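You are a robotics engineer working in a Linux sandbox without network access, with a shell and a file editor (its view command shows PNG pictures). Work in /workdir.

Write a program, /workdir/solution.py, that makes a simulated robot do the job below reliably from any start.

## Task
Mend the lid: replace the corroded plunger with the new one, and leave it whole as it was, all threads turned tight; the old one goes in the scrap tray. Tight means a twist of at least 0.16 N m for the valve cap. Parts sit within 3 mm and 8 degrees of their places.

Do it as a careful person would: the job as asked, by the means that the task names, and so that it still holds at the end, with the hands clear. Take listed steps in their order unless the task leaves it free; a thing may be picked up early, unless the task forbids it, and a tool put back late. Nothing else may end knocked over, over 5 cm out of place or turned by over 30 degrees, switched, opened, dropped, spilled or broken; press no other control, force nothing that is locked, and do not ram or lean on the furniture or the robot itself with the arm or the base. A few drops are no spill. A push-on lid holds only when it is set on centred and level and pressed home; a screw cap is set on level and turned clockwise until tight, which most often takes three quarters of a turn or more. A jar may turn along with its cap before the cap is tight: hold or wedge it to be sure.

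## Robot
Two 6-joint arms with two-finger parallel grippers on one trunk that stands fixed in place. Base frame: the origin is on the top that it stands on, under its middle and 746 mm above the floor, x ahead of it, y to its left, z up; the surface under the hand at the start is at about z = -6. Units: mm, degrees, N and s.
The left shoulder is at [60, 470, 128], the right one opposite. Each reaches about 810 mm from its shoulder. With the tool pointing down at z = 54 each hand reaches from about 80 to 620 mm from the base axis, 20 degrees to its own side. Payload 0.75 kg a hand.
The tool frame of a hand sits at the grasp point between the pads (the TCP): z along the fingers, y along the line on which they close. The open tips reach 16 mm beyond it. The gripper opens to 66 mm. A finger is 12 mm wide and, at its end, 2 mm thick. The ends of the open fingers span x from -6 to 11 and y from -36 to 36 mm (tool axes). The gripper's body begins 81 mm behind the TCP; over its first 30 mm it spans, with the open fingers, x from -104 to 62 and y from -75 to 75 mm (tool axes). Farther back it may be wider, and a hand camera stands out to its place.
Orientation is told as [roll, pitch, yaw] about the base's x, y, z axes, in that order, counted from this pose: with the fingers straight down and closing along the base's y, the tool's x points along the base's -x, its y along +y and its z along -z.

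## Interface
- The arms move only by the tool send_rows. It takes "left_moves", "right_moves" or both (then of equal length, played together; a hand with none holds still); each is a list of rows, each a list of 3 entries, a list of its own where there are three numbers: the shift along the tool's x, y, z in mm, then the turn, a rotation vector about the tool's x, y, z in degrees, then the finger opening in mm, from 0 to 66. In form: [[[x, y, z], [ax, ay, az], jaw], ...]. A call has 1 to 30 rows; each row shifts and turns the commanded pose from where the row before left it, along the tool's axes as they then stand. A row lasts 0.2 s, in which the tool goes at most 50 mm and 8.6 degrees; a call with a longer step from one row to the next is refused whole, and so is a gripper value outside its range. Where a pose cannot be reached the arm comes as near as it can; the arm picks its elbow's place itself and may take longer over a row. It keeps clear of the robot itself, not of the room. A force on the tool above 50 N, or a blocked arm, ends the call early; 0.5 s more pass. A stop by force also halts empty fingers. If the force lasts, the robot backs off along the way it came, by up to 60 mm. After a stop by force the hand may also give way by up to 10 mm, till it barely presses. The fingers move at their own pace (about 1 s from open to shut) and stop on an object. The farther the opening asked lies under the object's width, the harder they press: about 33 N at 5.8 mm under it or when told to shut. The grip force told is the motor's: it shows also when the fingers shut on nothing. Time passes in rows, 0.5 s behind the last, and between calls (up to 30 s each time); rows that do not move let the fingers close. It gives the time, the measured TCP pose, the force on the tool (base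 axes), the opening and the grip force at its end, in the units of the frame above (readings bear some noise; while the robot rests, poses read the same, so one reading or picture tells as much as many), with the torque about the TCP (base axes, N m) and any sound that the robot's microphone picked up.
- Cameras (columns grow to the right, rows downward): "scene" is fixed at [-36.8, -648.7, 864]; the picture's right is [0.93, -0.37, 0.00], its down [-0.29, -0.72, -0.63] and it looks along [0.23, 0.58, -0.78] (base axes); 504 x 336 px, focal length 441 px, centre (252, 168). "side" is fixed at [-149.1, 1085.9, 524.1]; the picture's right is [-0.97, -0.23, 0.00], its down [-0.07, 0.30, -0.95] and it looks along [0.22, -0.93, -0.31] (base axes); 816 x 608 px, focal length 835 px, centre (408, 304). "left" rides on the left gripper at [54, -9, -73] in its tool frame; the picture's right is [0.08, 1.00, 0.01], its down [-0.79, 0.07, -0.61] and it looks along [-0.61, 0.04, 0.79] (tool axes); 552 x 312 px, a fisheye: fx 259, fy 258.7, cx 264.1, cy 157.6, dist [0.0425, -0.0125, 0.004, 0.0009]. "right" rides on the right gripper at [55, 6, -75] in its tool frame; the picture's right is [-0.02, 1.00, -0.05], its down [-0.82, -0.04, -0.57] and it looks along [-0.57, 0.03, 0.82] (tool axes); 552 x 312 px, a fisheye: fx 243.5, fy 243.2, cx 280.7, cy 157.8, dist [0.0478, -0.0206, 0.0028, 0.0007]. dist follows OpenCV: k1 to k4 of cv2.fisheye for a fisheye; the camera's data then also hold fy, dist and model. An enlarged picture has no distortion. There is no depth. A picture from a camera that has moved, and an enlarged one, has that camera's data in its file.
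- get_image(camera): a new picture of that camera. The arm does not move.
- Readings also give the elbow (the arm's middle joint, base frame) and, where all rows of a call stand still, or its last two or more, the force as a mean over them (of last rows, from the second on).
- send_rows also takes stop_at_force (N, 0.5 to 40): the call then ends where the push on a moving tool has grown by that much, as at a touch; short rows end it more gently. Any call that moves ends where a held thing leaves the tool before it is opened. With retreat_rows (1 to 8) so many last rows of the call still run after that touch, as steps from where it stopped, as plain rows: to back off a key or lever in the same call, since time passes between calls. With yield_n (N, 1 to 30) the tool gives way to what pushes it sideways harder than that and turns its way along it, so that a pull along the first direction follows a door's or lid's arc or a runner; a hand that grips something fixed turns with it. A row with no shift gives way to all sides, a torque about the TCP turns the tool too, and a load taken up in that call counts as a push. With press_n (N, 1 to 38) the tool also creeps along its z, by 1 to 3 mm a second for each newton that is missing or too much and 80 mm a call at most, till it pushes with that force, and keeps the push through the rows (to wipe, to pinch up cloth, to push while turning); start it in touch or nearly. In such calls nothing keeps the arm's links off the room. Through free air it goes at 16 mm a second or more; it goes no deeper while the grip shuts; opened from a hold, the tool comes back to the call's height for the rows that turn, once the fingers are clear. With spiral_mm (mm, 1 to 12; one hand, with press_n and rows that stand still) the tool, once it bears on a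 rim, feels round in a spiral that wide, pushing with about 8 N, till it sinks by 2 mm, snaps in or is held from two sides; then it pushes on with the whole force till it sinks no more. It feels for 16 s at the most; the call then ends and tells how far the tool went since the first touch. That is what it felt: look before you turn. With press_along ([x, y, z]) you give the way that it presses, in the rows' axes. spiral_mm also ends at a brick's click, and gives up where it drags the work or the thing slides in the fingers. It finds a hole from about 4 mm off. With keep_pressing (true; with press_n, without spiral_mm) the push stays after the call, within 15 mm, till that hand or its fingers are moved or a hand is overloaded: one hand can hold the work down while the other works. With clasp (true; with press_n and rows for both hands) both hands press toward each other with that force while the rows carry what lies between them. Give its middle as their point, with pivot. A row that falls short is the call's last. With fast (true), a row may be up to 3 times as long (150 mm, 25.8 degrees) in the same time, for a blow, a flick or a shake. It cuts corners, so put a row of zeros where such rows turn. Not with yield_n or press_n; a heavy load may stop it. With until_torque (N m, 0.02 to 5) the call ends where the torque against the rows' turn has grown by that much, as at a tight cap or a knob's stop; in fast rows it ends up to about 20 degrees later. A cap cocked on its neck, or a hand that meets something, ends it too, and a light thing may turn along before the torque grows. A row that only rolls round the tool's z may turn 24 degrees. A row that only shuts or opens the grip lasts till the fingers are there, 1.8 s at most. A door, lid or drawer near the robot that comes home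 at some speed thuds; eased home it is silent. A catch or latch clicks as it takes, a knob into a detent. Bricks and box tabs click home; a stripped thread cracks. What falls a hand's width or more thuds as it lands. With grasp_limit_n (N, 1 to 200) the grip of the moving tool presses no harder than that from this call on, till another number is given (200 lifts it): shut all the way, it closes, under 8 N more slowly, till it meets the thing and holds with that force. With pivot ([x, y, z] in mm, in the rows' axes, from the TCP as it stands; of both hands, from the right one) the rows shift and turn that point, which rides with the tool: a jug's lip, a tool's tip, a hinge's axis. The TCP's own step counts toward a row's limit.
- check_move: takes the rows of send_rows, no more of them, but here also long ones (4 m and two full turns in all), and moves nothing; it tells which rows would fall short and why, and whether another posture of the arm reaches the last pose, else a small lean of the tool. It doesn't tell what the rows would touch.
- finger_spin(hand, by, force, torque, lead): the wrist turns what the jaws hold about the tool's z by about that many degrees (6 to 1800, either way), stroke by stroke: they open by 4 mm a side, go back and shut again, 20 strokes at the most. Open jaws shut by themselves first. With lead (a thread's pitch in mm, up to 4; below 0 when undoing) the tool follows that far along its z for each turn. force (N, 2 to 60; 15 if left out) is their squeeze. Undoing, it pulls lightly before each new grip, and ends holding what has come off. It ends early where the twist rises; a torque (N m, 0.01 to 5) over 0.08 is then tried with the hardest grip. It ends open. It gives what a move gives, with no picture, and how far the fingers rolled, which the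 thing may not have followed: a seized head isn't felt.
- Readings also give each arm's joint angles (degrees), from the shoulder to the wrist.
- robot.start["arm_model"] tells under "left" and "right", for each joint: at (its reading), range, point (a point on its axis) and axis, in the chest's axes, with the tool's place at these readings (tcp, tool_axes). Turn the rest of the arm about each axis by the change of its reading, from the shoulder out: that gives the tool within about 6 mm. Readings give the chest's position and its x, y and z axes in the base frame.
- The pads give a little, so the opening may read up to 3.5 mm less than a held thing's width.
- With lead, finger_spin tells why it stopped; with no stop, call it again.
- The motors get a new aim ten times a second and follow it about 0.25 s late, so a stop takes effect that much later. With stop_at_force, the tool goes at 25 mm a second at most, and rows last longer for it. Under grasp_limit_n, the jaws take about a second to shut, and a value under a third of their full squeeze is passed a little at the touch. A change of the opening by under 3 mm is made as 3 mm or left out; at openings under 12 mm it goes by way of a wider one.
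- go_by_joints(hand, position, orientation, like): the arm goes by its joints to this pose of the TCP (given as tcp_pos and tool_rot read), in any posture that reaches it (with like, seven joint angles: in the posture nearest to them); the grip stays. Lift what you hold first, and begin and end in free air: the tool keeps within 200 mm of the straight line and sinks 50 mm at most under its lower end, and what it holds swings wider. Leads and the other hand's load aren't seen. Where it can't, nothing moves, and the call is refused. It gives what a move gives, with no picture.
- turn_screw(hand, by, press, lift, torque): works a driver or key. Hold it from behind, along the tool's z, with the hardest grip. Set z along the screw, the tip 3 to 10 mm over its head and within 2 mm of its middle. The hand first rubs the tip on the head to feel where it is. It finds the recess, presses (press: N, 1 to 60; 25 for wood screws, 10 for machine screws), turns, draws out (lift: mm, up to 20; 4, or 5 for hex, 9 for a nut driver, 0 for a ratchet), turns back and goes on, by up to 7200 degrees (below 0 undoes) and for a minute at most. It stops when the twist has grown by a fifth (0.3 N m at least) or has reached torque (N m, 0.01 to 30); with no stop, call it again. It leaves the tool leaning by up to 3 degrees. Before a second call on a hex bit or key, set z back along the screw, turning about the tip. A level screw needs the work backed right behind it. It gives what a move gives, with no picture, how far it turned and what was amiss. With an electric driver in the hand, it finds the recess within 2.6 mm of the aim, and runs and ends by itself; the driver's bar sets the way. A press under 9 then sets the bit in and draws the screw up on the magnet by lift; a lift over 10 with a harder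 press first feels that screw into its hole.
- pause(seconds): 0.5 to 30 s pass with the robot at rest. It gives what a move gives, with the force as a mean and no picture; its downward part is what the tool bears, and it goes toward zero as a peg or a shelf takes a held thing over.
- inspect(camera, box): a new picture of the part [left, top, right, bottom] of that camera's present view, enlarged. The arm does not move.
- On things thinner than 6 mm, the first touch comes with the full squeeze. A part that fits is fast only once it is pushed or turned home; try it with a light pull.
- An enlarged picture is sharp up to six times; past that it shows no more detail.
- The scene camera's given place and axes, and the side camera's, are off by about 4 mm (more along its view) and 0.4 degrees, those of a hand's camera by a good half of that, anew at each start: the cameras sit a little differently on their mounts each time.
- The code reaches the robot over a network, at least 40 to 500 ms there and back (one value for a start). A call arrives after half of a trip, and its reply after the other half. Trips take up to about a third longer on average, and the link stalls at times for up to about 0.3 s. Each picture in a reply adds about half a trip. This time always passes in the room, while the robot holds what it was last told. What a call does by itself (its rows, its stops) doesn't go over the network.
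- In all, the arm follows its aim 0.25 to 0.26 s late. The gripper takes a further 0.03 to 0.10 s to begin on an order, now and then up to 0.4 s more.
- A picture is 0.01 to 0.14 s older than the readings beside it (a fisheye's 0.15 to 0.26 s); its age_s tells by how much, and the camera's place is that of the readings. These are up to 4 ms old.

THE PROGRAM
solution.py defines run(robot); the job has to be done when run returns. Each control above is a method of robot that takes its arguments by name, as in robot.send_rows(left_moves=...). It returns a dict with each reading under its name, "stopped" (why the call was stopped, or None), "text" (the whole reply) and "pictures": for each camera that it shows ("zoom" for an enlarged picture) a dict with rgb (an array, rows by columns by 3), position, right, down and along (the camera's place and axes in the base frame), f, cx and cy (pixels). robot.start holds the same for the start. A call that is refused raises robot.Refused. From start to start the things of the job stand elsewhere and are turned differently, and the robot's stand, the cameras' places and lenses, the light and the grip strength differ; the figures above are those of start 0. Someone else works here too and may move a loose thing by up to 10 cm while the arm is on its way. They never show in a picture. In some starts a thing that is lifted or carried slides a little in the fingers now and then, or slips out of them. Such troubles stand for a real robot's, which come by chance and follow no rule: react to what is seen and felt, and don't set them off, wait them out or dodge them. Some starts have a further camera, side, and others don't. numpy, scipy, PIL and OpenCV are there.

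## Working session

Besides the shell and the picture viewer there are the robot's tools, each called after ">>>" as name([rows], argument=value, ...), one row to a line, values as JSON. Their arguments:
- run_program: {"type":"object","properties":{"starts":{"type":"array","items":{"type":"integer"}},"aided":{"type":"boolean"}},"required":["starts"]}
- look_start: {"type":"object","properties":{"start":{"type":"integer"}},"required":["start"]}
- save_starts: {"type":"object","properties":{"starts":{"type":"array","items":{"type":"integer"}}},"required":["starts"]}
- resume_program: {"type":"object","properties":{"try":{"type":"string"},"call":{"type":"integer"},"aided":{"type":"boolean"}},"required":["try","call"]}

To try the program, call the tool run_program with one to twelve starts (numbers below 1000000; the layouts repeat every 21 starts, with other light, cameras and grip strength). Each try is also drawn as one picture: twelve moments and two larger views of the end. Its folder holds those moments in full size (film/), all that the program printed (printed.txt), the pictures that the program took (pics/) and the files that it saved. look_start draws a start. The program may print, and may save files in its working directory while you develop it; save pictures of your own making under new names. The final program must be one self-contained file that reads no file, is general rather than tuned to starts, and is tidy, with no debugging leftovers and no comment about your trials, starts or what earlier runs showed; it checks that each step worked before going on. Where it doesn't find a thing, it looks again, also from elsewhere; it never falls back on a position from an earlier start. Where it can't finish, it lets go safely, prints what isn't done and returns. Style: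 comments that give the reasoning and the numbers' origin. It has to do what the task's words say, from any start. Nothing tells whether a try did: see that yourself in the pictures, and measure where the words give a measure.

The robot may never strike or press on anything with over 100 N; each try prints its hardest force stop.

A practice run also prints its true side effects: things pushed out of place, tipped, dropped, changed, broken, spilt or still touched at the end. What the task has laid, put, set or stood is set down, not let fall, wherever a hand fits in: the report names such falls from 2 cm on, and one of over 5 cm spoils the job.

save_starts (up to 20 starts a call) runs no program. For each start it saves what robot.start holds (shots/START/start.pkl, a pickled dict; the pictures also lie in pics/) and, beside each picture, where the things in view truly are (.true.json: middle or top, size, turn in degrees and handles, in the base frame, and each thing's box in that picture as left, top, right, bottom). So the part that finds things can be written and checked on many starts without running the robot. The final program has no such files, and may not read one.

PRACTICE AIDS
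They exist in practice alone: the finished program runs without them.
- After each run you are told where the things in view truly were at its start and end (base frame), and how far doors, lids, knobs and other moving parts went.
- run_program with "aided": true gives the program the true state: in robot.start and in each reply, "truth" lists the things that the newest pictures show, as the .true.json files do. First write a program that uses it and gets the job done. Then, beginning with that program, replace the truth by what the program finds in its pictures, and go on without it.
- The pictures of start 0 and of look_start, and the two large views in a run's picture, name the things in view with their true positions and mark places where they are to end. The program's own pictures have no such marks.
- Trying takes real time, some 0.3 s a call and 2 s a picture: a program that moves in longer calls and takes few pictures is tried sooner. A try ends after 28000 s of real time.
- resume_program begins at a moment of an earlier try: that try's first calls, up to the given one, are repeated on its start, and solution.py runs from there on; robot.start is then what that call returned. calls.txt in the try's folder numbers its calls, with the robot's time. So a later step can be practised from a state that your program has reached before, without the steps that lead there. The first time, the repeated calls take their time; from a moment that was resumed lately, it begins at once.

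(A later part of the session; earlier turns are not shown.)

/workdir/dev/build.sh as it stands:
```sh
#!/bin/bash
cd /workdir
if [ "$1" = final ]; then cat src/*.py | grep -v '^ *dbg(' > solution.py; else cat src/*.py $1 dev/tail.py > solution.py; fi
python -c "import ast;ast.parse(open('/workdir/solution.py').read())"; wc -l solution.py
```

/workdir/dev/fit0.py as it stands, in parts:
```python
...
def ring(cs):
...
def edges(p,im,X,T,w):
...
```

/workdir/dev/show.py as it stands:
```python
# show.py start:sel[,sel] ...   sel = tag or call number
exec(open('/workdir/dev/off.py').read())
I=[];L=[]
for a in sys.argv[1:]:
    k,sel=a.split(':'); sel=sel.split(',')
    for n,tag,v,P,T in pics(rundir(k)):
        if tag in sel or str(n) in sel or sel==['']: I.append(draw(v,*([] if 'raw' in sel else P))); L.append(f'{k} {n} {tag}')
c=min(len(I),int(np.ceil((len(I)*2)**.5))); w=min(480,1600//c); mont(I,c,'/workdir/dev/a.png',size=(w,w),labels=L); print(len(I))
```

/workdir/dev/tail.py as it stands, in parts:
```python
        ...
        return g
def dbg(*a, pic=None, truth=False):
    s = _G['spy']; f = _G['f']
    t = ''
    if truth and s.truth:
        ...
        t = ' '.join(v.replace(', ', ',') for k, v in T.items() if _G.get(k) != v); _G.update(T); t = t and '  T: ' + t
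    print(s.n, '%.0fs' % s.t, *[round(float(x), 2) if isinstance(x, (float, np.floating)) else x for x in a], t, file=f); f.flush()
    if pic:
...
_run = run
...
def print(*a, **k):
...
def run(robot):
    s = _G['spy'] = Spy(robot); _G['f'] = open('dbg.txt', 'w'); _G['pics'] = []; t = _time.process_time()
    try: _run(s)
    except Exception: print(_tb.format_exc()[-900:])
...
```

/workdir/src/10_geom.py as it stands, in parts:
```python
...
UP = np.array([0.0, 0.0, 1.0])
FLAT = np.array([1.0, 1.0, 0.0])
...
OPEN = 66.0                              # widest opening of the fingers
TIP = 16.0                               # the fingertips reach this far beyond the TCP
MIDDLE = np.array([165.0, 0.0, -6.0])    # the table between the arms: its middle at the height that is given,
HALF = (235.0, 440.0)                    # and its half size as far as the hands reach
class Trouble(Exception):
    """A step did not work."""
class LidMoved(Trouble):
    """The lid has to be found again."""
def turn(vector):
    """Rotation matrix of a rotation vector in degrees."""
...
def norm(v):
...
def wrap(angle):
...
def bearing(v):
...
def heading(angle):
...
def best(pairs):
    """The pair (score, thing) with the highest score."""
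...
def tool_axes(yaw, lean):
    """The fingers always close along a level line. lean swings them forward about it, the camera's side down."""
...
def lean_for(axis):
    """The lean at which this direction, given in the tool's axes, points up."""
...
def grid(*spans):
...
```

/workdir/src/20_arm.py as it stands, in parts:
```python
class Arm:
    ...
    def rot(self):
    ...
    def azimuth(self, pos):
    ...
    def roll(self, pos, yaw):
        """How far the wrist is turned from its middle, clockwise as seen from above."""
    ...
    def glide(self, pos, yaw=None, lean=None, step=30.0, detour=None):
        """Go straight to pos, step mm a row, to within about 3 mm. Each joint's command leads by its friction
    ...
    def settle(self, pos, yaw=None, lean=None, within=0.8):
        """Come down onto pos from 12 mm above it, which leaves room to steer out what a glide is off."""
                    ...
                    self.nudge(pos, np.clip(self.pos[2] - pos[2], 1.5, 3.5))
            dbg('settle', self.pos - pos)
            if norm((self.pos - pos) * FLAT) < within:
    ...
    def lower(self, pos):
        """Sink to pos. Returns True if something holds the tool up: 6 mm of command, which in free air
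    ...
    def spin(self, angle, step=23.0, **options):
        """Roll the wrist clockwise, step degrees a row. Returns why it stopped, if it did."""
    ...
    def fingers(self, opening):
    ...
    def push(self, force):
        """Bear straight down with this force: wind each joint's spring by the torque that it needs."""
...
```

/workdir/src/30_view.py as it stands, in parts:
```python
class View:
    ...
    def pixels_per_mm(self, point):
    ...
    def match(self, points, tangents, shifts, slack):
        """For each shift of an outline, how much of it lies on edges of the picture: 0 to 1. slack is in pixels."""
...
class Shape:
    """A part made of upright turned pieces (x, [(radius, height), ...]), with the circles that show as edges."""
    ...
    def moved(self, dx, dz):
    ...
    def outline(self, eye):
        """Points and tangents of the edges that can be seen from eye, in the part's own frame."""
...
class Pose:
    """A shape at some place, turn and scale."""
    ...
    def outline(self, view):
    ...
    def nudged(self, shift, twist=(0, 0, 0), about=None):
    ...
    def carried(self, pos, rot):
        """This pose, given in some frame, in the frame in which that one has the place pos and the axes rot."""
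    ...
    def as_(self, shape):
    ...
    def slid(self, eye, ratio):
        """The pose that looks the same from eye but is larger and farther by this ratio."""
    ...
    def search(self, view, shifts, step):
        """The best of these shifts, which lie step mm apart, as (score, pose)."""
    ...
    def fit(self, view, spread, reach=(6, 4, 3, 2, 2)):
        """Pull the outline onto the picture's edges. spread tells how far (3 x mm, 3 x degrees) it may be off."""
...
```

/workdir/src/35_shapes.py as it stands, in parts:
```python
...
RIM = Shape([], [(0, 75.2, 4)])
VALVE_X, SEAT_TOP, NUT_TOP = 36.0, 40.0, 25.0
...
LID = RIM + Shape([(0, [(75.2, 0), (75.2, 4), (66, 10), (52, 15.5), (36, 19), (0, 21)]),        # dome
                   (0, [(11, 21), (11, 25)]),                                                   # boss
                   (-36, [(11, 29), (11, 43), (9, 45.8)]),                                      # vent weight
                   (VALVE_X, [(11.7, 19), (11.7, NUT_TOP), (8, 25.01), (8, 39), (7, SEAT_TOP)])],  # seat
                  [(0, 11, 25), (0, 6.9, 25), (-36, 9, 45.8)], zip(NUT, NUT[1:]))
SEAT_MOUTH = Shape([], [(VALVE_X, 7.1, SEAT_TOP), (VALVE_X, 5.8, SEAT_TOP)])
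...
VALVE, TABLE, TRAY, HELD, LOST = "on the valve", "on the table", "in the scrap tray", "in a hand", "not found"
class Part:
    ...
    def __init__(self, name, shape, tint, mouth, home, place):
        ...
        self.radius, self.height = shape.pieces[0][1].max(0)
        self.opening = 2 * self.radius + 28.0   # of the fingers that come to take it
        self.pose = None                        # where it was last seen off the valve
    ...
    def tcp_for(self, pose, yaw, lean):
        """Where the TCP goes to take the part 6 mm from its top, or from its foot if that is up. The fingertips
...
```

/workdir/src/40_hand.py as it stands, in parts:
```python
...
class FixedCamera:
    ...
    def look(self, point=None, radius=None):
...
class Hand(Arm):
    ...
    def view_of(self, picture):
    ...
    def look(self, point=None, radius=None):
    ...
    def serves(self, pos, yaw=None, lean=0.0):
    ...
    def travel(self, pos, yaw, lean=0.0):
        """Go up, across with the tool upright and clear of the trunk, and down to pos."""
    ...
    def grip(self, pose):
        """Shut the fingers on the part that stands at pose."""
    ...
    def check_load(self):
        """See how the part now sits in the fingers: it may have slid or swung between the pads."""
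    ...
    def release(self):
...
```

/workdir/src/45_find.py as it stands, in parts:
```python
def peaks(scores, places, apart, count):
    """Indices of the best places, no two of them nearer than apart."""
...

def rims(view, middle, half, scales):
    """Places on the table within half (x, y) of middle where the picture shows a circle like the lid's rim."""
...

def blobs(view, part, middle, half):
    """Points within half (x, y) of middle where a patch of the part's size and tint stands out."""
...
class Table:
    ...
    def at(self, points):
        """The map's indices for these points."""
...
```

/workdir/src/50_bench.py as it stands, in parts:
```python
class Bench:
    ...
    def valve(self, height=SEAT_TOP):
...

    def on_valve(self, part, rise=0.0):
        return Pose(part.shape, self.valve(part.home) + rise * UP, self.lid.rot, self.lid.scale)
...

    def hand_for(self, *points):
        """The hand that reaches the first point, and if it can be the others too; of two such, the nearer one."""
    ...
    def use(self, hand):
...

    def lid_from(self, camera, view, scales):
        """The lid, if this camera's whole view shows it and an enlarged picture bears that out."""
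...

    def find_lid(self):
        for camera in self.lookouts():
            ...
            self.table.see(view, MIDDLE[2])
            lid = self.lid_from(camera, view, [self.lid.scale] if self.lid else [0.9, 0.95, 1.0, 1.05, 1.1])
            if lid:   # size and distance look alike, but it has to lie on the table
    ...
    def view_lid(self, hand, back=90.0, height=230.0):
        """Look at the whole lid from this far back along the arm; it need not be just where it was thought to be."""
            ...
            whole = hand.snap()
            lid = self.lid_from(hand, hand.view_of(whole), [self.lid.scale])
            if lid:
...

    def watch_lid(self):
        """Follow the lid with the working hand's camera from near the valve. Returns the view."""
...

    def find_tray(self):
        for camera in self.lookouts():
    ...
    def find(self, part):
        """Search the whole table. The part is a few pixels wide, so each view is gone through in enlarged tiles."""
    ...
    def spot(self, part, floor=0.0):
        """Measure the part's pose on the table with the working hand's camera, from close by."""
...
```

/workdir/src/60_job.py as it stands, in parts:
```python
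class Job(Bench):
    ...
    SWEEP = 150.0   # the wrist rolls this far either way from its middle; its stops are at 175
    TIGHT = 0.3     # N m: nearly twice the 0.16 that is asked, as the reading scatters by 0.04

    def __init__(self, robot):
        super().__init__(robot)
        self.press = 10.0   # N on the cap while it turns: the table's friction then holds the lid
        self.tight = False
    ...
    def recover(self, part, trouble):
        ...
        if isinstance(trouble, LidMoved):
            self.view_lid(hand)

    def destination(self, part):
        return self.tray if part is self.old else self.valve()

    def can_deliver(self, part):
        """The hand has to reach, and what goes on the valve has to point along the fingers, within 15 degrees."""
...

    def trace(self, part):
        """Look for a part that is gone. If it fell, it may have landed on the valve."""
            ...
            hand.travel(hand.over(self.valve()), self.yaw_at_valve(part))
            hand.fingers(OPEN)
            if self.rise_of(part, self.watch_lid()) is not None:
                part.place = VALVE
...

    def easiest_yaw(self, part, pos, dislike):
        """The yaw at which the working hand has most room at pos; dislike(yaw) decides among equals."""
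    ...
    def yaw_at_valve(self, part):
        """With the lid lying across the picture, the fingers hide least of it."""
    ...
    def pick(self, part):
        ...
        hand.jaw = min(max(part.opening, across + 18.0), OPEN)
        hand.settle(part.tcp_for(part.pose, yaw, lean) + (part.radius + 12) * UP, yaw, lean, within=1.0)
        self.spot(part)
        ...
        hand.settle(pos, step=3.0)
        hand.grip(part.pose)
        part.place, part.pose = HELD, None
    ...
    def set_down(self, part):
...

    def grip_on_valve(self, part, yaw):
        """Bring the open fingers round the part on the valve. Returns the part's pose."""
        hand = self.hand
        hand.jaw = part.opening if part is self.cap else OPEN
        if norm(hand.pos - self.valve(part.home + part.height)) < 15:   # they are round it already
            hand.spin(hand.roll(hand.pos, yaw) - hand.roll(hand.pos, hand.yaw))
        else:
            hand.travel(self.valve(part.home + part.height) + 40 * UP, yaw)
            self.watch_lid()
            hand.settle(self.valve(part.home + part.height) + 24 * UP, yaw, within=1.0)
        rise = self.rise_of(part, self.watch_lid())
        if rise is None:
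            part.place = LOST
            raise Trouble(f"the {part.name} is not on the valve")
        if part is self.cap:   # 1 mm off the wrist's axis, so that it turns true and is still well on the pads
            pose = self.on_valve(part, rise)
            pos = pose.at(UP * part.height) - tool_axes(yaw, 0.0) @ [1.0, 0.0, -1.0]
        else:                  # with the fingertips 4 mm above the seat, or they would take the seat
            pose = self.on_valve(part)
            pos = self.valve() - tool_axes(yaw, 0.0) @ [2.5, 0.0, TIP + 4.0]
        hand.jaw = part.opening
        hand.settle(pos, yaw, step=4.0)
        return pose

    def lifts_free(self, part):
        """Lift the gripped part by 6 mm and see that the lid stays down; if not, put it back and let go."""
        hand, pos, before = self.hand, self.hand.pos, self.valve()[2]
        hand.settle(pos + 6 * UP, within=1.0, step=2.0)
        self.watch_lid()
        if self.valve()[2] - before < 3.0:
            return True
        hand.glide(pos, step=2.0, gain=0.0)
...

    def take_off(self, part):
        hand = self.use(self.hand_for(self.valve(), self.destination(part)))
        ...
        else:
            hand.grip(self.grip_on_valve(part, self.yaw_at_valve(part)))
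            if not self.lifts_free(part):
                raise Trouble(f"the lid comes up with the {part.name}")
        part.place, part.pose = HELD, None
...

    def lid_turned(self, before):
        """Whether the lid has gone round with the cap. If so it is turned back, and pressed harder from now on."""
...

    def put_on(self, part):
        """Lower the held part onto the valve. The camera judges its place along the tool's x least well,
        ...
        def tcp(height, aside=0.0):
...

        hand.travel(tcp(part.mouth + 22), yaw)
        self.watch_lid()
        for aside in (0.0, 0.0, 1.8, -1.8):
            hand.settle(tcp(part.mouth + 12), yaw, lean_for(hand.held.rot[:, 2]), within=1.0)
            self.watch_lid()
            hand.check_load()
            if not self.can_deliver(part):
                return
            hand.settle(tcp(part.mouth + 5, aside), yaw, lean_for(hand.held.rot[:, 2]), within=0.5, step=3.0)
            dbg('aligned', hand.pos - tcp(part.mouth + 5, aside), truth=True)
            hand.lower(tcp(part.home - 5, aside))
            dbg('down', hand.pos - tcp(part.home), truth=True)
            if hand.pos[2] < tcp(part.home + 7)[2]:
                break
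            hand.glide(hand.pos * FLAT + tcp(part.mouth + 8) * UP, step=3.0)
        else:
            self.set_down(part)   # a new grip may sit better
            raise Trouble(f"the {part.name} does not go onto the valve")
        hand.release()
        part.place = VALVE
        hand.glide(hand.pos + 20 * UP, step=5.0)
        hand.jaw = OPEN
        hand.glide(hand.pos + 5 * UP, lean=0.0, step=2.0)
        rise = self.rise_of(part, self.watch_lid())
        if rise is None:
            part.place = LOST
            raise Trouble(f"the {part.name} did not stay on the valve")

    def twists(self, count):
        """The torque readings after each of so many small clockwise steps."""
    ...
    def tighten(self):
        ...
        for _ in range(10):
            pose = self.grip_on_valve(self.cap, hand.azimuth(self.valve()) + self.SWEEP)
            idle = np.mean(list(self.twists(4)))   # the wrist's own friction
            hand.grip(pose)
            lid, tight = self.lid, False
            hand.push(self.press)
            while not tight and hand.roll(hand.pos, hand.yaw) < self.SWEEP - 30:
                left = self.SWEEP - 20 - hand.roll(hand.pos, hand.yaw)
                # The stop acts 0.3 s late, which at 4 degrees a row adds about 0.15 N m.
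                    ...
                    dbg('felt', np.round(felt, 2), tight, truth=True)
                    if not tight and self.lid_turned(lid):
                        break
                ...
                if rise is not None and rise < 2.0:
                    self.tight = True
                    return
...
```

View /workdir/dev/a.png

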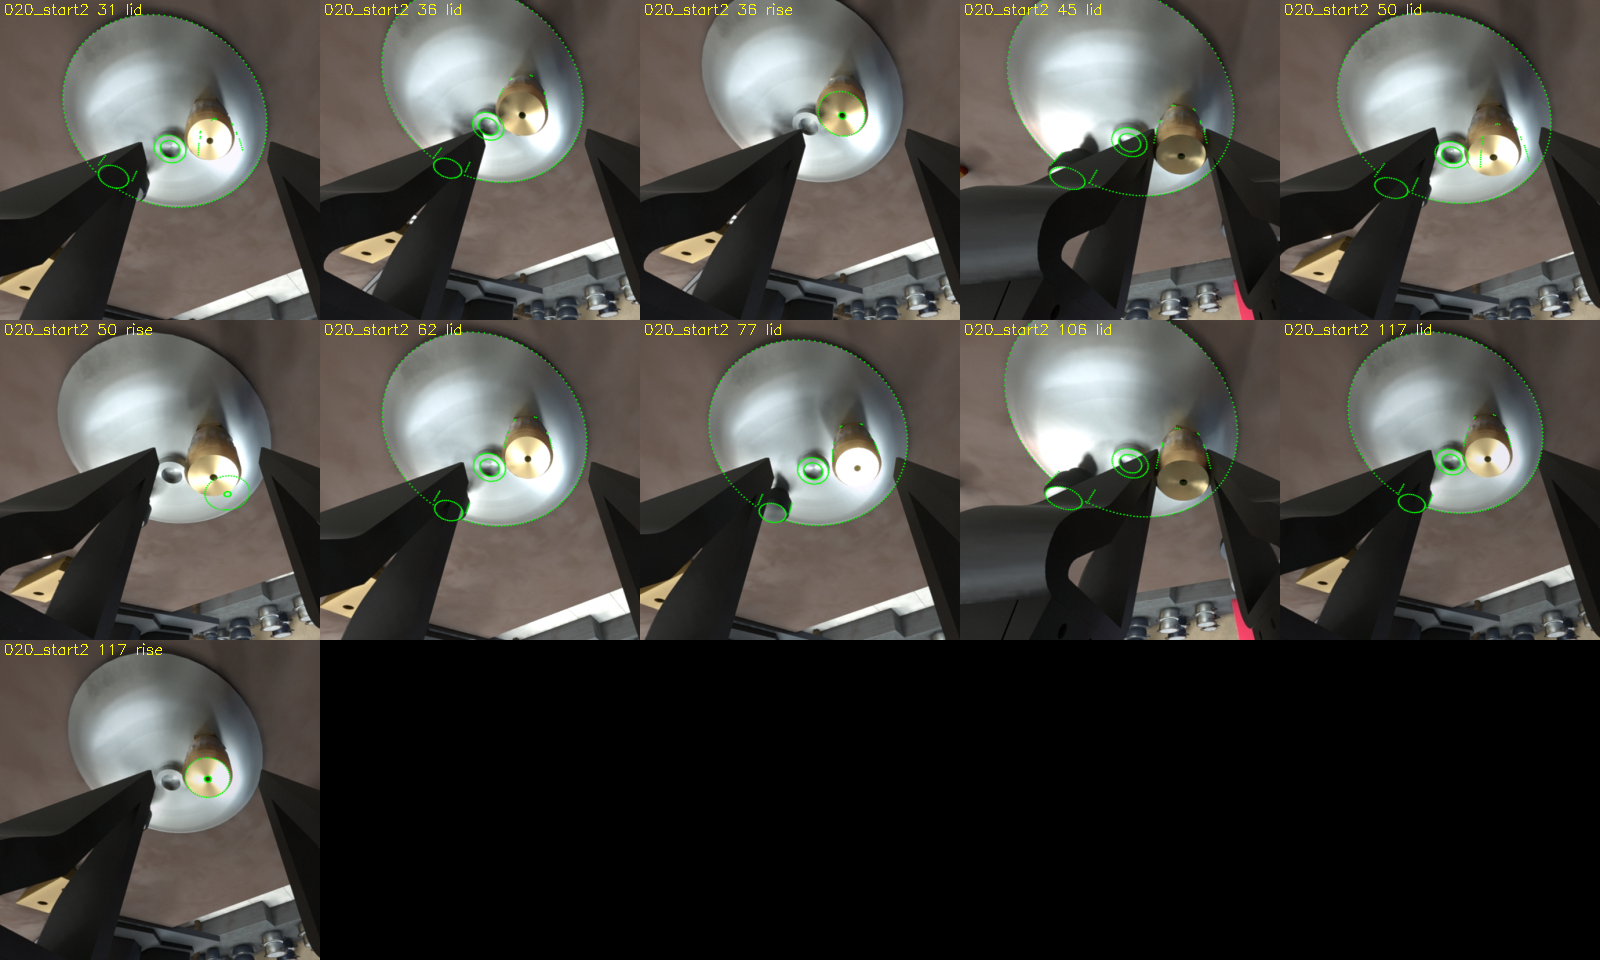

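```bash
cd /workdir && grep -E 'lid_from|trued' runs/020_start2/dbg.txt | head -24 | cut -c1-100; python dev/show.py 020_start2:$(grep 'lid_from' runs/020_start2/dbg.txt | awk '$1>225 && $1<262' | cut -d' ' -f1 | tr '\n' ',')x
```

```text
14 18s lid_from 0.86 [192.   67.4 -21. ] 1.05 
22 27s lid_from 0.7 [176.8  64.4  -3.7] 1.03 
26 31s lid_from 0.0 [ 353.9 -364.1   19.2] 1.03 
27 31s lid_from 0.74 [184.2  66.4  -3.2] 1.03 
28 31s trued left [-3.3 -0.5  0.1] 154.01 [189.2  67.   -4. ]   T: L[190,63,14] y-97 t0 C[186,26,37]
139 231s lid_from 0.72 [138.8  53.4  -3.5] 1.03 
239 415s lid_from 0.84 [146.8  60.8 -15.1] 1.03 
243 419s lid_from 0.23 [135.4  59.6  -2.4] 1.03 
244 419s lid_from 0.16 [-12.8 -16.   -9.9] 1.03 
245 419s lid_from 0.06 [ 76.6 401.6  -0.1] 1.03 
251 430s lid_from 0.81 [122.4  59.5  -1.2] 1.03 
255 437s lid_from 0.06 [ 76.7 417.4  -8.3] 1.03 
256 437s lid_from 0.24 [135.   59.5  -1.8] 1.03 
257 437s lid_from 0.19 [-17.  -12.6 -12.1] 1.03 
263 444s lid_from 0.83 [147.2  60.9 -15.2] 1.03 
267 449s lid_from 0.79 [141.2  61.  -14.9] 1.03 
268 449s trued right [ 2.5 -0.  -0.3] 153.69 [132.8  60.8 -10. ] 
686 998s lid_from 0.85 [157.3  80.9  -9.4] 1.02 
723 1055s lid_from 0.19 [406.7  96.5  -8.2] 1.02 
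724 1055s lid_from 0.11 [ -44.9 -104.8   -5.3] 1.02 
725 1055s lid_from 0.17 [382.  -87.3  10.4] 1.02 
731 1065s lid_from 0.25 [391.5 -79.  -28.4] 1.02 
732 1065s lid_from 0.11 [352.2 -32.3  33.1] 1.02 
733 1065s lid_from 0.09 [282.  390.5  26.7] 1.02 
8
```

View /workdir/dev/a.png

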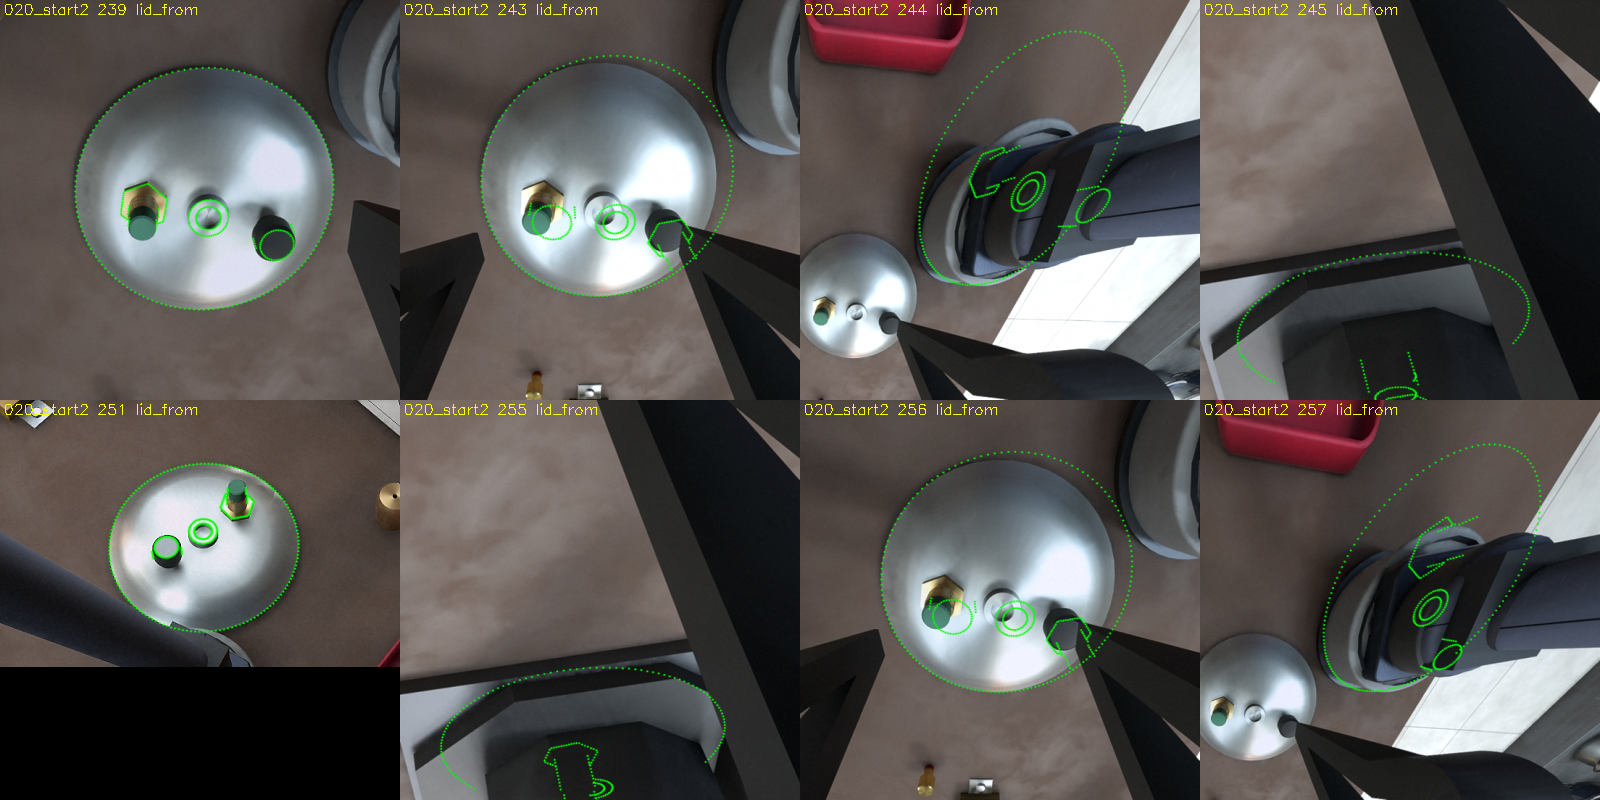

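```bash
cd /workdir && cat > dev/ed.py <<'EOF'
class Ed:
    def __init__(s,f): s.f='/workdir/src/'+f; s.s=open(s.f).read()
    def rep(s,a,b,n=1):
        assert s.s.count(a)>=1 and (n==0 or s.s.count(a)==n),(s.s.count(a),a); s.s=s.s.replace(a,b); return s
    def cut(s,a,b,new):
        i=s.s.index(a); j=s.s.index(b,i+1); s.s=s.s[:i]+new+s.s[j:]; return s
    def __enter__(s): return s
    def __exit__(s,t,*a):
        if t is None: open(s.f,'w').write(s.s)
EOF
python - <<'EOF'
exec(open('/workdir/dev/ed.py').read())
with Ed('45_find.py') as e:
    e.cut("def rims(","def blobs(",'''def rims(view, scale):
    """Places on the table where the picture shows a circle like the lid's rim, the likeliest first."""
    shifts = grid((HALF[0], 4), (HALF[1], 4), (0, 1))
    poses = [Pose(RIM, MIDDLE, np.eye(3), scale * ratio) for ratio in (0.9, 0.95, 1.0, 1.05, 1.1)]
    slack = np.maximum(2.0, 5 * view.pixels_per_mm(MIDDLE + shifts))[:, None]
    scores = np.array([view.match(*(part[::3] for part in pose.outline(view)), shifts, slack) for pose in poses])
    found = [poses[scores[:, i].argmax()].nudged(shifts[i]) for i in peaks(scores.max(0), shifts, 50, 3)]
    return [pose.slid(view.eye, scale / pose.scale) for pose in found]


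def fittings(lid):
    """The lid without its rim and boss: the edges that tell how it is turned."""
    return lid.as_(Shape(lid.shape.pieces, [ring for ring in lid.shape.rings if ring[0]], lid.shape.lines))


def turned_to_fit(view, lid):
    """The lid turned about its axis till its fittings lie best on the picture's edges."""
    turned = [lid.nudged(0, yaw * lid.rot[:, 2]) for yaw in range(0, 360, 3)]
    return max(turned, key=lambda pose: fittings(pose).score(view, 2.5 * view.pixels_per_mm(lid.pos)))


''')
with Ed('35_shapes.py') as e:
    e.rep('''        self.opening = 2''','''        self.top = Shape(shape.pieces, [ring for ring in shape.rings if ring[2] == self.height])
        self.rise = 0.0                         # how far it stands above its home
        self.opening = 2''')
with Ed('50_bench.py') as e:
    e.cut("    def on_valve(","    def hand_for(",'''    def on_valve(self, part):
        return Pose(part.shape, self.valve(part.home + part.rise), self.lid.rot, self.lid.scale)

    def lid_shape(self):
        """The lid with the outermost part that is on its valve."""
        for part in self.parts:
            if part.place == VALVE:
                return LID + part.top.moved(VALVE_X, part.home + part.rise)
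        return LID + SEAT_MOUTH

''')
    e.cut("    def lid_from(","    def find_lid(",'''    def lid_from(self, camera, view):
        """The lid, if this camera's whole view shows it and an enlarged picture bears that out."""
        for rim in rims(view, self.lid.scale if self.lid else 1.0):
            close = camera.look(rim.pos + 15 * UP, 110)
            rim = best(rim.nudged(farther * (rim.pos - close.eye)).search(close, grid((10, 1), (10, 1), (0, 1)), 2.0)
                       for farther in np.linspace(-0.06, 0.06, 7))[1]
            rim = rim.fit(close, [100, 100, 100, 2, 2, 0], (12, 9, 6, 4, 3))
            lid = turned_to_fit(close, rim.as_(self.lid_shape())).fit(close, [20, 20, 20, 2, 2, 5])
            dbg('lid_from', lid.as_(RIM).score(close), fittings(lid).score(close), lid.pos, lid.scale, pic=(close, lid))
            if lid.as_(RIM).score(close) * fittings(lid).score(close) > 0.2 and lid.rot[2, 2] > 0.98:
                return lid
        return None

''')
    e.rep("camera, view, [self.lid.scale] if self.lid else [0.9, 0.95, 1.0, 1.05, 1.1])","camera, view)")
    e.rep("hand.view_of(whole), [self.lid.scale])","hand.view_of(whole))")
    e.cut("    def watch_lid(","    def find_tray(",'''    def watch_rim(self, tilt=0.3):
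        """The lid's rim as the working hand's camera shows it from near the valve: (view, pose)."""
        view = self.hand.look(self.lid.at([VALVE_X / 2, 0, 20]), 100)
        rim = Pose(RIM, self.lid.pos * FLAT + self.hand.level * UP, turn(bearing(self.lid.rot[:, 0]) * UP), self.lid.scale)
        rim = rim.search(view, grid((36, 2), (36, 2), (0, 1)), 2.0)[1].fit(view, [3, 3, 3, tilt, tilt, 0], (8, 6, 4, 3, 2))
        dbg('rim', rim.score(view), rim.pos, np.degrees(rim.rot[:2, 2]), pic=(view, rim), quiet=True)
        if rim.score(view) < 0.4:
            raise LidMoved("the lid is not where it was")
        return view, rim

    def fit_lid(self, view, rim):
        """Find how the lid is turned on this rim, and how high its cap stands. Returns how well that fits."""
        lid, found = turned_to_fit(view, rim.as_(self.lid_shape())), []
        for self.cap.rise in np.arange(-0.7, 8.0, 0.7) if self.cap.place == VALVE else [self.cap.rise]:
            pose = lid.as_(self.lid_shape()).fit(view, [3, 3, 3, 0.3, 0.3, 3], (5, 3, 2, 2))
            found.append((fittings(pose).score(view) * pose.score(view), (pose, self.cap.rise)))
        lid, self.cap.rise = best(found)[1]
        score = fittings(lid).score(view)
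        self.lid = lid if score > 0.3 else rim
        dbg('lid', rim.score(view), score, 'valve', lid.at([VALVE_X, 0, SEAT_TOP]), 'yaw %.1f' % bearing(lid.rot[:, 0]), 'rise %.1f' % self.cap.rise, pic=(view, lid), truth=True)
        return score

    def watch_lid(self):
        if self.fit_lid(*self.watch_rim()) < 0.3:
            raise LidMoved("the valve does not look as it should")

''')
with Ed('60_job.py') as e:
    e.cut("    def trace(","    def easiest_yaw(",'''    def check_valve(self, part):
        """See whether the part is on the valve: the lid has to fit the picture better with it than without.
        The camera looks along the lid's radius, as from the side a higher valve looks like a turned lid."""
        hand, pos = self.use(self.hand), self.valve(part.home + part.height) + 30 * UP
        hand.jaw = OPEN
        hand.travel(pos, self.easiest_yaw(part, pos, lambda yaw: 8.0 * heading(yaw) @ self.lid.rot[:, 0]))
        view, rim = self.watch_rim()
        found = []
        for part.place in (LOST, VALVE):
            found.append((self.fit_lid(view, rim), (part.place, self.lid)))
        part.place, self.lid = best(found)[1]
        return part.place == VALVE

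    def trace(self, part):
        """Look for a part that is gone. If it fell, it may have landed on the valve."""
        if part.pose or not self.hand.serves(self.valve()) or not self.check_valve(part):
            self.find(part)

''')
    e.cut("    def grip_on_valve(","    def take_off(",'''    def grip_on_valve(self, part, yaw):
        """Bring the open fingers round the part on the valve."""
        hand, top = self.hand, part.home + part.height
        hand.jaw = OPEN
        if norm(hand.pos - self.valve(top)) < 15:   # they are round it already
            hand.spin(hand.roll(hand.pos, yaw) - hand.roll(hand.pos, hand.yaw))
        else:
            hand.travel(self.valve(top) + 30 * UP, yaw)
        self.watch_lid()
        if norm((self.valve() - hand.pos) * FLAT) > 10:
            hand.travel(self.valve(top) + 30 * UP, yaw)
            self.watch_lid()
        if part is self.cap:   # 1 mm off the wrist's axis, so that it turns true and is still well on the pads
            pos = self.valve(top + part.rise) - tool_axes(yaw, 0.0) @ [1.0, 0.0, -1.0]
        else:                  # with the fingertips 4 mm above the seat, or they would take the seat
            pos = self.valve() - tool_axes(yaw, 0.0) @ [2.5, 0.0, TIP + 4.0]
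        hand.jaw = part.opening
        hand.settle(pos, yaw)

    def lifts_free(self):
        """Lift what the fingers hold on the valve by 7 mm and see that the lid stays down; if not, put it back."""
        hand, pos, before = self.hand, self.hand.pos, self.valve()
        hand.glide(pos + 7 * UP, step=2.0)
        with suppress(LidMoved):
            if self.watch_rim(tilt=2.0)[1].at([VALVE_X, 0, SEAT_TOP])[2] - before[2] < (hand.pos - pos)[2] / 2:
                return True
        hand.lower(pos)
        hand.release()
        return False

''')
    e.rep('''            hand.grip(self.grip_on_valve(part, self.yaw_at_valve(part)))
''','''            self.grip_on_valve(part, self.yaw_at_valve(part))
            hand.grip(self.on_valve(part))
''')
    e.rep("self.lifts_free(part)","self.lifts_free()")
EOF
grep -n "gain=\|step=\|rise_of" src/60_job.py
```

```text
61:        hand.glide(hand.over(hand.pos), step=10.0)
156:        hand.settle(pos + 7 * UP, step=5.0)
159:        hand.settle(pos, step=3.0)
162:        hand.glide(hand.pos + 30 * UP, step=6.0)
210:        hand.settle(pos + 8 * UP, lean=lean, within=1.0, step=5.0)
211:        if not hand.lower(pos - 14 * UP, step=1.5):
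216:        hand.glide(hand.pos + 35 * UP, step=6.0)
241:        hand.glide(self.tray + 65 * UP, step=15.0)
268:        hand.glide(pos + 7 * UP, step=2.0)
286:        hand.glide(hand.pos + (part.mouth - part.home + 4) * UP, step=3.0)
334:            hand.settle(tcp(part.mouth + 5, aside), yaw, lean_for(hand.held.rot[:, 2]), within=0.5, step=3.0)
340:            hand.glide(hand.pos * FLAT + tcp(part.mouth + 8) * UP, step=3.0)
346:        hand.glide(hand.pos + 20 * UP, step=5.0)
348:        hand.glide(hand.pos + 5 * UP, lean=0.0, step=2.0)
349:        rise = self.rise_of(part, self.watch_lid())
390:                rise = self.rise_of(self.cap, self.watch_lid())
```

```bash
cd /workdir && python dev/calls.py 020_start2 708-722 42-49 83-90
```

```text
708 1028.9 r 3 [0. 0. 0.] [0. 0. 0.] 0 | [174.8  49.4  55.6] [   1.8    1.7 -141.9] F [1.2 6.1 0.2] 0.13 w 26.6 32.0 
709 1030.7 r 5 [-14.6   8.7  61.4] [-4.7 -5.9 -0.5] 0 | [173.3  44.6  33.5] [   3.3   -0.5 -142. ] F [ 1.3  1.7 17.1] -0.03 w 26.5 31.4 
710 1037.8 r 18 [0. 0. 0.] [ 0.  0. 70.] 0 | [172.5  42.4  29.5] [  2.3   3.2 149.2] F [ 0.1 -3.3 16.1] 0.34 w 25.4 31.9 
711 1039.5 r 5 [ 0.3  4.9 24.8] [-2.7  0.8 -1.1] 0 | [173.   42.2  26.6] [  2.4   3.4 149.1] F [ 0.4 -4.9 31.6] -0.06 w 25.2 31.8 
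712 1040.6 r 2 [0. 0. 0.] [0.  0.  2.5] 0 | [172.9  42.1  26.6] [  2.4   3.4 147.8] F [ -1.7 -13.6  28.8] 0.5 w 25.2 32.0 
713 1042.3 r 5 [ -2.2 -12.4 -52. ] [ 5.9 -2.  -1. ] 0 | [172.5  42.7  26.5] [  2.3   3.3 147.8] F [ 0.7  6.8 -1.2] 0.01 w 25.0 32.0 
714 1043.9 r 3 [0. 0. 0.] [0. 0. 0.] 43 | [172.1  42.4  27.1] [  2.4   3.3 147.8] F [2.3 9.8 0.6] -0.06 w 42.8 0.1 
715 1045.4 r 3 [0. 0. 0.] [0. 0. 0.] 66 | [172.   42.6  27.6] [  2.3   3.2 147.8] F [1.4 7.4 1.2] -0.04 w 65.7 0.1 
717 1047.3 r 3 [0. 0. 0.] [0. 0. 0.] 66 | [172.   42.6  27.6] [  2.3   3.2 147.8] F [0.9 7.9 1.1] -0.08 w 65.7 0.0 
718 1049.8 r 9 [  3.6  -2.6 -77.8] [ 3.9 -1.4  0.6] 66 | [170.4  39.2  87.2] [  0.7   3.1 147.7] F [  0.1   0.7 -10.2] -0.06 w 65.9 0.2 
719 1051.0 r 2 [ 0.6  1.8 -6.9] [ 1.2 -0.6  0.5] 66 | [170.3  40.8  99.4] [ -1.    2.  147.5] F [ 3.8 19.7 -4.2] 0.06 w 65.9 0.0 
720 1053.9 r 11 [  23.9   42.1 -134.7] [ 0.2  0.1 67.3] 66 | [139.3  -8.5 230.2] [-2.5 -0.1 80. ] F [  1.1   0.6 -10. ] 0.1 w 65.9 0.1 
721 1055.0 r 2 [-3.  -7.  10.1] [0.1 1.3 1.3] 66 | [141.6  -8.5 232.8] [-2.4 -0.4 79. ] F [ -1.6 -13.9 -10.8] 0.08 w 65.9 0.0 
42 54.5 l 3 [0. 0. 0.] [0. 0. 0.] 0 | [183.8  30.3  56.3] [  2.6  -2.  136.8] F [ 1. -6.  0.] -0.03 w 27.9 31.7 
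43 56.2 l 5 [-5.5 -2.9 19.3] [ 1.4 -2.2  0.3] 0 | [183.9  30.4  56.1] [  2.6  -2.  136.8] F [ 0.   0.3 14.9] -0.02 w 27.9 31.9 
44 58.1 l 6 [0. 0. 0.] [  0.   0. -20.] 0 | [183.6  30.1  56.2] [  1.7  -2.8 156.2] F [-2.6  6.5 14. ] -0.12 w 27.9 32.2 
46 64.3 l 24 [0. 0. 0.] [   0.    0. -280.] 0 | [185.6  29.9  57.2] [ 3.   1.3 76.3] F [-1.4  3.5 15.3] -0.2 w 27.9 32.0 
47 66.0 l 5 [  6.7  -3.6 -20.6] [1.3 2.4 0.7] 0 | [185.6  29.9  57.4] [ 3.   1.3 76.1] F [-0.6 -1.6  0.8] 0.05 w 27.9 32.6 
48 67.7 l 3 [0. 0. 0.] [0. 0. 0.] 46 | [185.2  29.8  57.4] [ 3.1  1.4 76.2] F [-1.8  3.2 -2. ] 0.06 w 45.9 0.1 
49 71.2 l 14 [0. 0. 0.] [  0.    0.  299.3] 56 | [185.9  30.   57.4] [  2.6  -1.9 137.3] F [-0.1 -1.5 -0.7] 0.05 w 56.0 0.1 
83 130.6 l 3 [0. 0. 0.] [0. 0. 0.] 0 | [178.6  29.4  54.7] [  2.3  -1.8 138.8] F [0.6 0.3 2.8] 0.05 w 27.7 31.7 
84 132.3 l 5 [-6.4 -9.3 26.6] [ 2.3 -3.  -0.5] 0 | [178.7  29.6  51.5] [  2.1  -2.1 138.8] F [ 0.3 -3.9 22.2] -0.03 w 27.7 32.0 
85 134.3 l 6 [0. 0. 0.] [  0.   0. -20.] 0 | [177.8  29.4  48.2] [  0.9  -2.7 158.6] F [ 0.9 -4.3 18.9] -0.16 w 26.8 31.7 
87 137.0 l 6 [0. 0. 0.] [ 0.   0.  22.3] 0 | [178.7  30.7  48. ] [  1.8  -2.3 136.7] F [-1.2  3.6 18.9] 0.0 w 26.8 31.9 
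88 138.8 l 5 [  7.4   6.3 -24.4] [-1.8  3.1  0. ] 0 | [178.6  30.9  48.2] [  1.8  -2.4 136.7] F [-0.2  1.8  1.6] -0.07 w 26.8 32.6 
89 140.3 l 3 [0. 0. 0.] [0. 0. 0.] 45 | [178.4  32.   48.1] [  1.6  -2.5 136.6] F [ 0.2  2.6 -0.6] -0.03 w 44.8 0.1 
90 142.0 l 5 [ 12.6  -6.7 -54.4] [-1.1  1.1 -0.8] 56 | [190.7  30.2  91.7] [  2.2  -2.5 137.5] F [-1.2  1.2 -5.2] 0.09 w 55.8 0.0 
```

```bash
cd /workdir && python - <<'EOF'
exec(open('/workdir/dev/ed.py').read())
with Ed('50_bench.py') as e:
    e.cut("    def fit_lid(","    def find_tray(",'''    def fit_lid(self, view, rim, part):
        """Find how the lid is turned on this rim, and how high the part stands on it. Returns how well that fits."""
        lid, found = turned_to_fit(view, rim.as_(self.lid_shape())), []
        for part.rise in np.arange(-0.7, 8.0, 0.7) if part.place == VALVE else [0.0]:
            pose = lid.as_(self.lid_shape()).fit(view, [3, 3, 3, 0.3, 0.3, 3], (5, 3, 2, 2))
            found.append((fittings(pose).score(view) * pose.score(view), (pose, part.rise)))
        lid, part.rise = best(found)[1]
        score = fittings(lid).score(view)
        self.lid = lid if score > 0.3 else rim
        dbg('lid', rim.score(view), score, 'valve', lid.at([VALVE_X, 0, SEAT_TOP]), 'yaw %.1f' % bearing(lid.rot[:, 0]), 'rise %.1f' % part.rise, pic=(view, lid), truth=True)
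        return score

    def watch_lid(self):
        if self.fit_lid(*self.watch_rim(), self.cap) < 0.3:
            raise LidMoved("the valve does not look as it should")

''')
with Ed('60_job.py') as e:
    e.rep("self.press = 10.0   #","self.press = 6.0    #")
    e.rep("self.fit_lid(view, rim), (","self.fit_lid(view, rim, part), (")
    e.rep('''            self.view_lid(hand)
''','''            self.view_lid(hand)
            if part.place == VALVE:
                self.check_valve(part)
''')
    e.cut("        hand.settle(part.tcp_for(part.pose, yaw, lean) + (part","        hand.grip(part.pose)",'''        hand.glide(part.tcp_for(part.pose, yaw, lean) + (part.radius + 14) * UP, yaw, lean, step=5.0)
        self.spot(part)
        pos = part.tcp_for(part.pose, yaw, lean)
        if norm((pos - hand.pos) * FLAT) > 9:
            raise Trouble(f"the {part.name} has moved")
        if abs(part.pose.rot[2, 2]) > 0.7:
            hand.settle(pos)
        else:   # the fingertips have to get under the middle of a part that lies on its side: feel for the table
            hand.settle(pos + 4 * UP)
            hand.lower(pos - 7 * UP)
''')
    e.rep("hand.settle(pos + 8 * UP, lean=lean, within=1.0, step=5.0)","hand.settle(pos + 7 * UP, lean=lean, within=3.0)")
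    e.rep("pos - 14 * UP, step=1.5)","pos - 14 * UP)")
    e.cut("    def lid_turned(","    def put_on(",'''    def lid_turned(self):
        """Whether the lid has gone round with the gripped cap. If so it is turned back, and pressed harder."""
        middle, axis = self.watch_rim()[1].pos, self.hand.held.carried(self.hand.pos, self.hand.rot).pos
        angle = wrap(bearing(axis - middle) - bearing(self.lid.rot[:, 0]))
        dbg('lid turned', angle, truth=True)
        if abs(angle) > 9:
            self.hand.push(0.0)
            self.hand.spin(angle, 4.0)
            self.press = min(self.press + 4.0, 14.0)   # at about 20 N the pads slide down the cap
        return abs(angle) > 9

    def unscrew(self):
        """Turn the cap off in strokes. Its thread has under three turns, so four strokes should free it."""
        hand, turned = self.hand, 0.0
        for _ in range(12):
            self.grip_on_valve(self.cap, hand.azimuth(self.valve()) - self.SWEEP)
            hand.grip(self.on_valve(self.cap))
            lowest = hand.pos[2] - self.SLIDE
            hand.push(self.press)
            hand.spin(-20.0, 4.0)
            dbg('break', hand.twist, hand.force[2], hand.pos[2] - lowest, truth=True)
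            if self.cap.rise > 2.0 or not self.lid_turned():
                while hand.pos[2] > lowest and hand.roll(hand.pos, hand.yaw) > 60.0 - self.SWEEP:
                    hand.spin(-70.0, 12.0)
                    turned += 70.0
            dbg('stroke', turned, hand.pos[2] - lowest, hand.twist, hand.width, truth=True)
            hand.push(0.0)
            if turned < 1000.0:
                hand.release()
            elif self.lifts_free():
                return
        raise Trouble("the valve cap does not come off")

''')
    e.cut("        hand.travel(tcp(part.mouth + 22), yaw)","    def twists(",'''        hand.travel(tcp(part.mouth + 22), yaw)
        self.watch_lid()
        for aside in (0.0, 0.0, 1.8, -1.8):
            hand.glide(tcp(part.mouth + 14), yaw, lean_for(hand.held.rot[:, 2]), step=5.0)
            self.watch_lid()
            hand.check_load()
            if not self.can_deliver(part):
                return
            hand.settle(tcp(part.mouth + 4, aside), yaw, lean_for(hand.held.rot[:, 2]))
            dbg('aligned', hand.pos - tcp(part.mouth + 4, aside), truth=True)
            hand.lower(tcp(part.home - 5, aside))
            dbg('down', hand.pos - tcp(part.home), truth=True)
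            if hand.pos[2] < tcp(part.home + 8)[2]:
                break
            hand.glide(hand.pos * FLAT + tcp(part.mouth + 8) * UP, step=3.0)
        else:
            self.set_down(part)   # a new grip may sit better
            raise Trouble(f"the {part.name} does not go onto the valve")
        hand.release()
        part.place = VALVE
        hand.glide(hand.pos + 25 * UP, step=5.0)
        if not self.check_valve(part):
            raise Trouble(f"the {part.name} did not stay on the valve")
        if part is self.new and part.rise > 2.5:
            self.take_off(part)
            raise Trouble(f"the {part.name} does not go right into its seat")

''')
    e.cut("            pose = self.grip_on_valve(self.cap, hand.azimuth(self.valve()) + self.SWEEP)","                left = ",'''            self.grip_on_valve(self.cap, hand.azimuth(self.valve()) + self.SWEEP)
            idle = np.mean(list(self.twists(4)))   # the wrist's own friction
            hand.grip(self.on_valve(self.cap))
            lowest, tight = hand.pos[2] - self.SLIDE, False
            hand.push(self.press)
            while not tight and hand.pos[2] > lowest and hand.roll(hand.pos, hand.yaw) < self.SWEEP - 30:
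''')
    e.rep("self.lid_turned(lid)","self.lid_turned()")
    e.cut("                hand.fingers(OPEN)\n                rise =","                    self.tight = True",'''                if self.check_valve(self.cap) and self.cap.rise < 2.2:
''')
    e.rep("    TIGHT = 0.3 ","    SLIDE = 6.0     # pads that have slid this far down the cap take a new grip, before their tips meet the lid\n    TIGHT = 0.3 ")
s=open('dev/tail.py').read()
s=s.replace("def dbg(*a, pic=None, truth=False):","def dbg(*a, pic=None, truth=False, quiet=False):").replace("    print(s.n, '%.0fs'","    if not quiet: print(s.n, '%.0fs'")
s=s.replace("    try: _run(s)","    _pk.dump({k: v for k, v in robot.start.items()}, open('start.pkl', 'wb'))\n    try: _run(s)")
open('dev/tail.py','w').write(s)
EOF
sed -i "s/dbg('settle', self.pos - pos)/dbg('settle', self.pos - pos, quiet=norm((self.pos - pos) * FLAT) < within and abs(self.pos - pos)[2] < 2)/" src/20_arm.py; dev/build.sh
```

```text
1543 solution.py
```

>>> run_program(starts=[2,3,5], aided=true)

```text
start 2: the program ran to its end; ended at 906 s after 584 calls; force stops 0; side effects: none; picture: runs/026_start2/film.png
truly, at the start (base frame, mm): aluminium cooker lid middle [190.0, 63.0, 14.0], turned -97.0 degrees; vent weight middle [195.0, 99.0, 30.0], turned -97.0 degrees; new plunger middle [223.0, 215.0, 7.0], turned -101.0 degrees; valve cap middle [186.0, 26.0, 37.0], turned 116.0 degrees; scrap top [67.0, -163.0, -3.0], turned -103.0 degrees; lid leaflet middle [438.0, 39.0, 135.0], turned -110.0 degrees; scrap tray middle [67.0, -163.0, 4.0], turned -103.0 degrees; lidless cooker pot middle [376.0, -412.0, 77.0], turned -80.0 degrees
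truly, at the end (base frame, mm): aluminium cooker lid middle [197.0, -17.0, 14.0], turned 93.0 degrees; vent weight middle [198.0, -54.0, 30.0], turned 93.0 degrees; new plunger middle [194.0, 19.0, 34.0], turned 155.0 degrees; valve cap middle [194.0, 20.0, 36.0], turned 57.0 degrees; corroded plunger middle [69.0, -168.0, 11.0], turned -93.0 degrees; scrap top [67.0, -163.0, -3.0], turned -103.0 degrees; lidless cooker pot middle [376.0, -412.0, 77.0], turned -80.0 degrees; scrap tray middle [67.0, -163.0, 4.0], turned -103.0 degrees
Trying again: the lid is not where it was
Trying again: the lid is not where it was
Trying again: the lid is not where it was
Not done: the valve cap does not come tight.
the valve cap is on the valve; the corroded plunger is in the scrap tray; the new plunger is on the valve; the cap has not been tightened.

start 3: the program ran to its end; ended at 1040 s after 711 calls; force stops 0; side effects: none; picture: runs/026_start3/film.png
truly, at the start (base frame, mm): aluminium cooker lid middle [145.0, -26.0, 12.0], turned -73.0 degrees; vent weight middle [135.0, 6.0, 26.0], turned -73.0 degrees; new plunger middle [91.0, 174.0, 6.0], turned -53.0 degrees; valve cap middle [155.0, -58.0, 32.0], turned -73.0 degrees; scrap top [167.0, -206.0, -2.0], turned -85.0 degrees; lid leaflet middle [426.0, 29.0, 129.0], turned -76.0 degrees; lidless cooker pot middle [475.0, -450.0, 75.0], turned -24.0 degrees; scrap tray middle [167.0, -206.0, 5.0], turned -85.0 degrees
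truly, at the end (base frame, mm): aluminium cooker lid middle [196.0, -89.0, 12.0], turned 142.0 degrees; vent weight middle [222.0, -110.0, 26.0], turned 142.0 degrees; new plunger middle [169.0, -68.0, 30.0], turned -97.0 degrees; valve cap middle [169.0, -69.0, 32.0], turned 12.0 degrees; corroded plunger middle [169.0, -224.0, 10.0], turned -78.0 degrees; scrap top [165.0, -222.0, -2.0], turned -91.0 degrees; lidless cooker pot middle [475.0, -450.0, 75.0], turned -24.0 degrees; scrap tray middle [165.0, -222.0, 5.0], turned -91.0 degrees
Trying again: the new plunger is not where it was
Trying again: the lid is not where it was
Done: the new plunger is in, the valve cap is tight, and the corroded plunger is in the scrap tray.

start 5: the program ran to its end; ended at 950 s after 592 calls; force stops 0; side effects: none; picture: runs/026_start5/film.png
truly, at the start (base frame, mm): aluminium cooker lid middle [185.0, -20.0, 20.0], turned -52.0 degrees; vent weight middle [162.0, 11.0, 37.0], turned -52.0 degrees; new plunger middle [37.0, 203.0, 13.0], turned 3.0 degrees; valve cap middle [209.0, -51.0, 45.0], turned -123.0 degrees; scrap top [137.0, -199.0, 3.0], turned -92.0 degrees; lid leaflet middle [447.0, -33.0, 126.0], turned -100.0 degrees; scrap tray middle [137.0, -199.0, 10.0], turned -92.0 degrees; lidless cooker pot middle [454.0, -377.0, 72.0], turned -69.0 degrees
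truly, at the end (base frame, mm): aluminium cooker lid middle [188.0, -56.0, 20.0], turned -33.0 degrees; vent weight middle [155.0, -35.0, 37.0], turned -33.0 degrees; new plunger middle [221.0, -77.0, 41.0], turned -108.0 degrees; valve cap middle [220.0, -77.0, 43.0], turned -171.0 degrees; corroded plunger middle [108.0, -210.0, 17.0], turned -28.0 degrees; scrap top [101.0, -212.0, 3.0], turned -69.0 degrees; lidless cooker pot middle [454.0, -377.0, 72.0], turned -69.0 degrees; scrap tray middle [101.0, -212.0, 10.0], turned -69.0 degrees
Trying again: the new plunger is not where it was
Trying again: the lid is not where it was
Trying again: the lid is not where it was
Trying again: the lid is not where it was
Not done: the valve cap does not come tight.
the valve cap is on the valve; the corroded plunger is in the scrap tray; the new plunger is on the valve; the cap has not been tightened.
```

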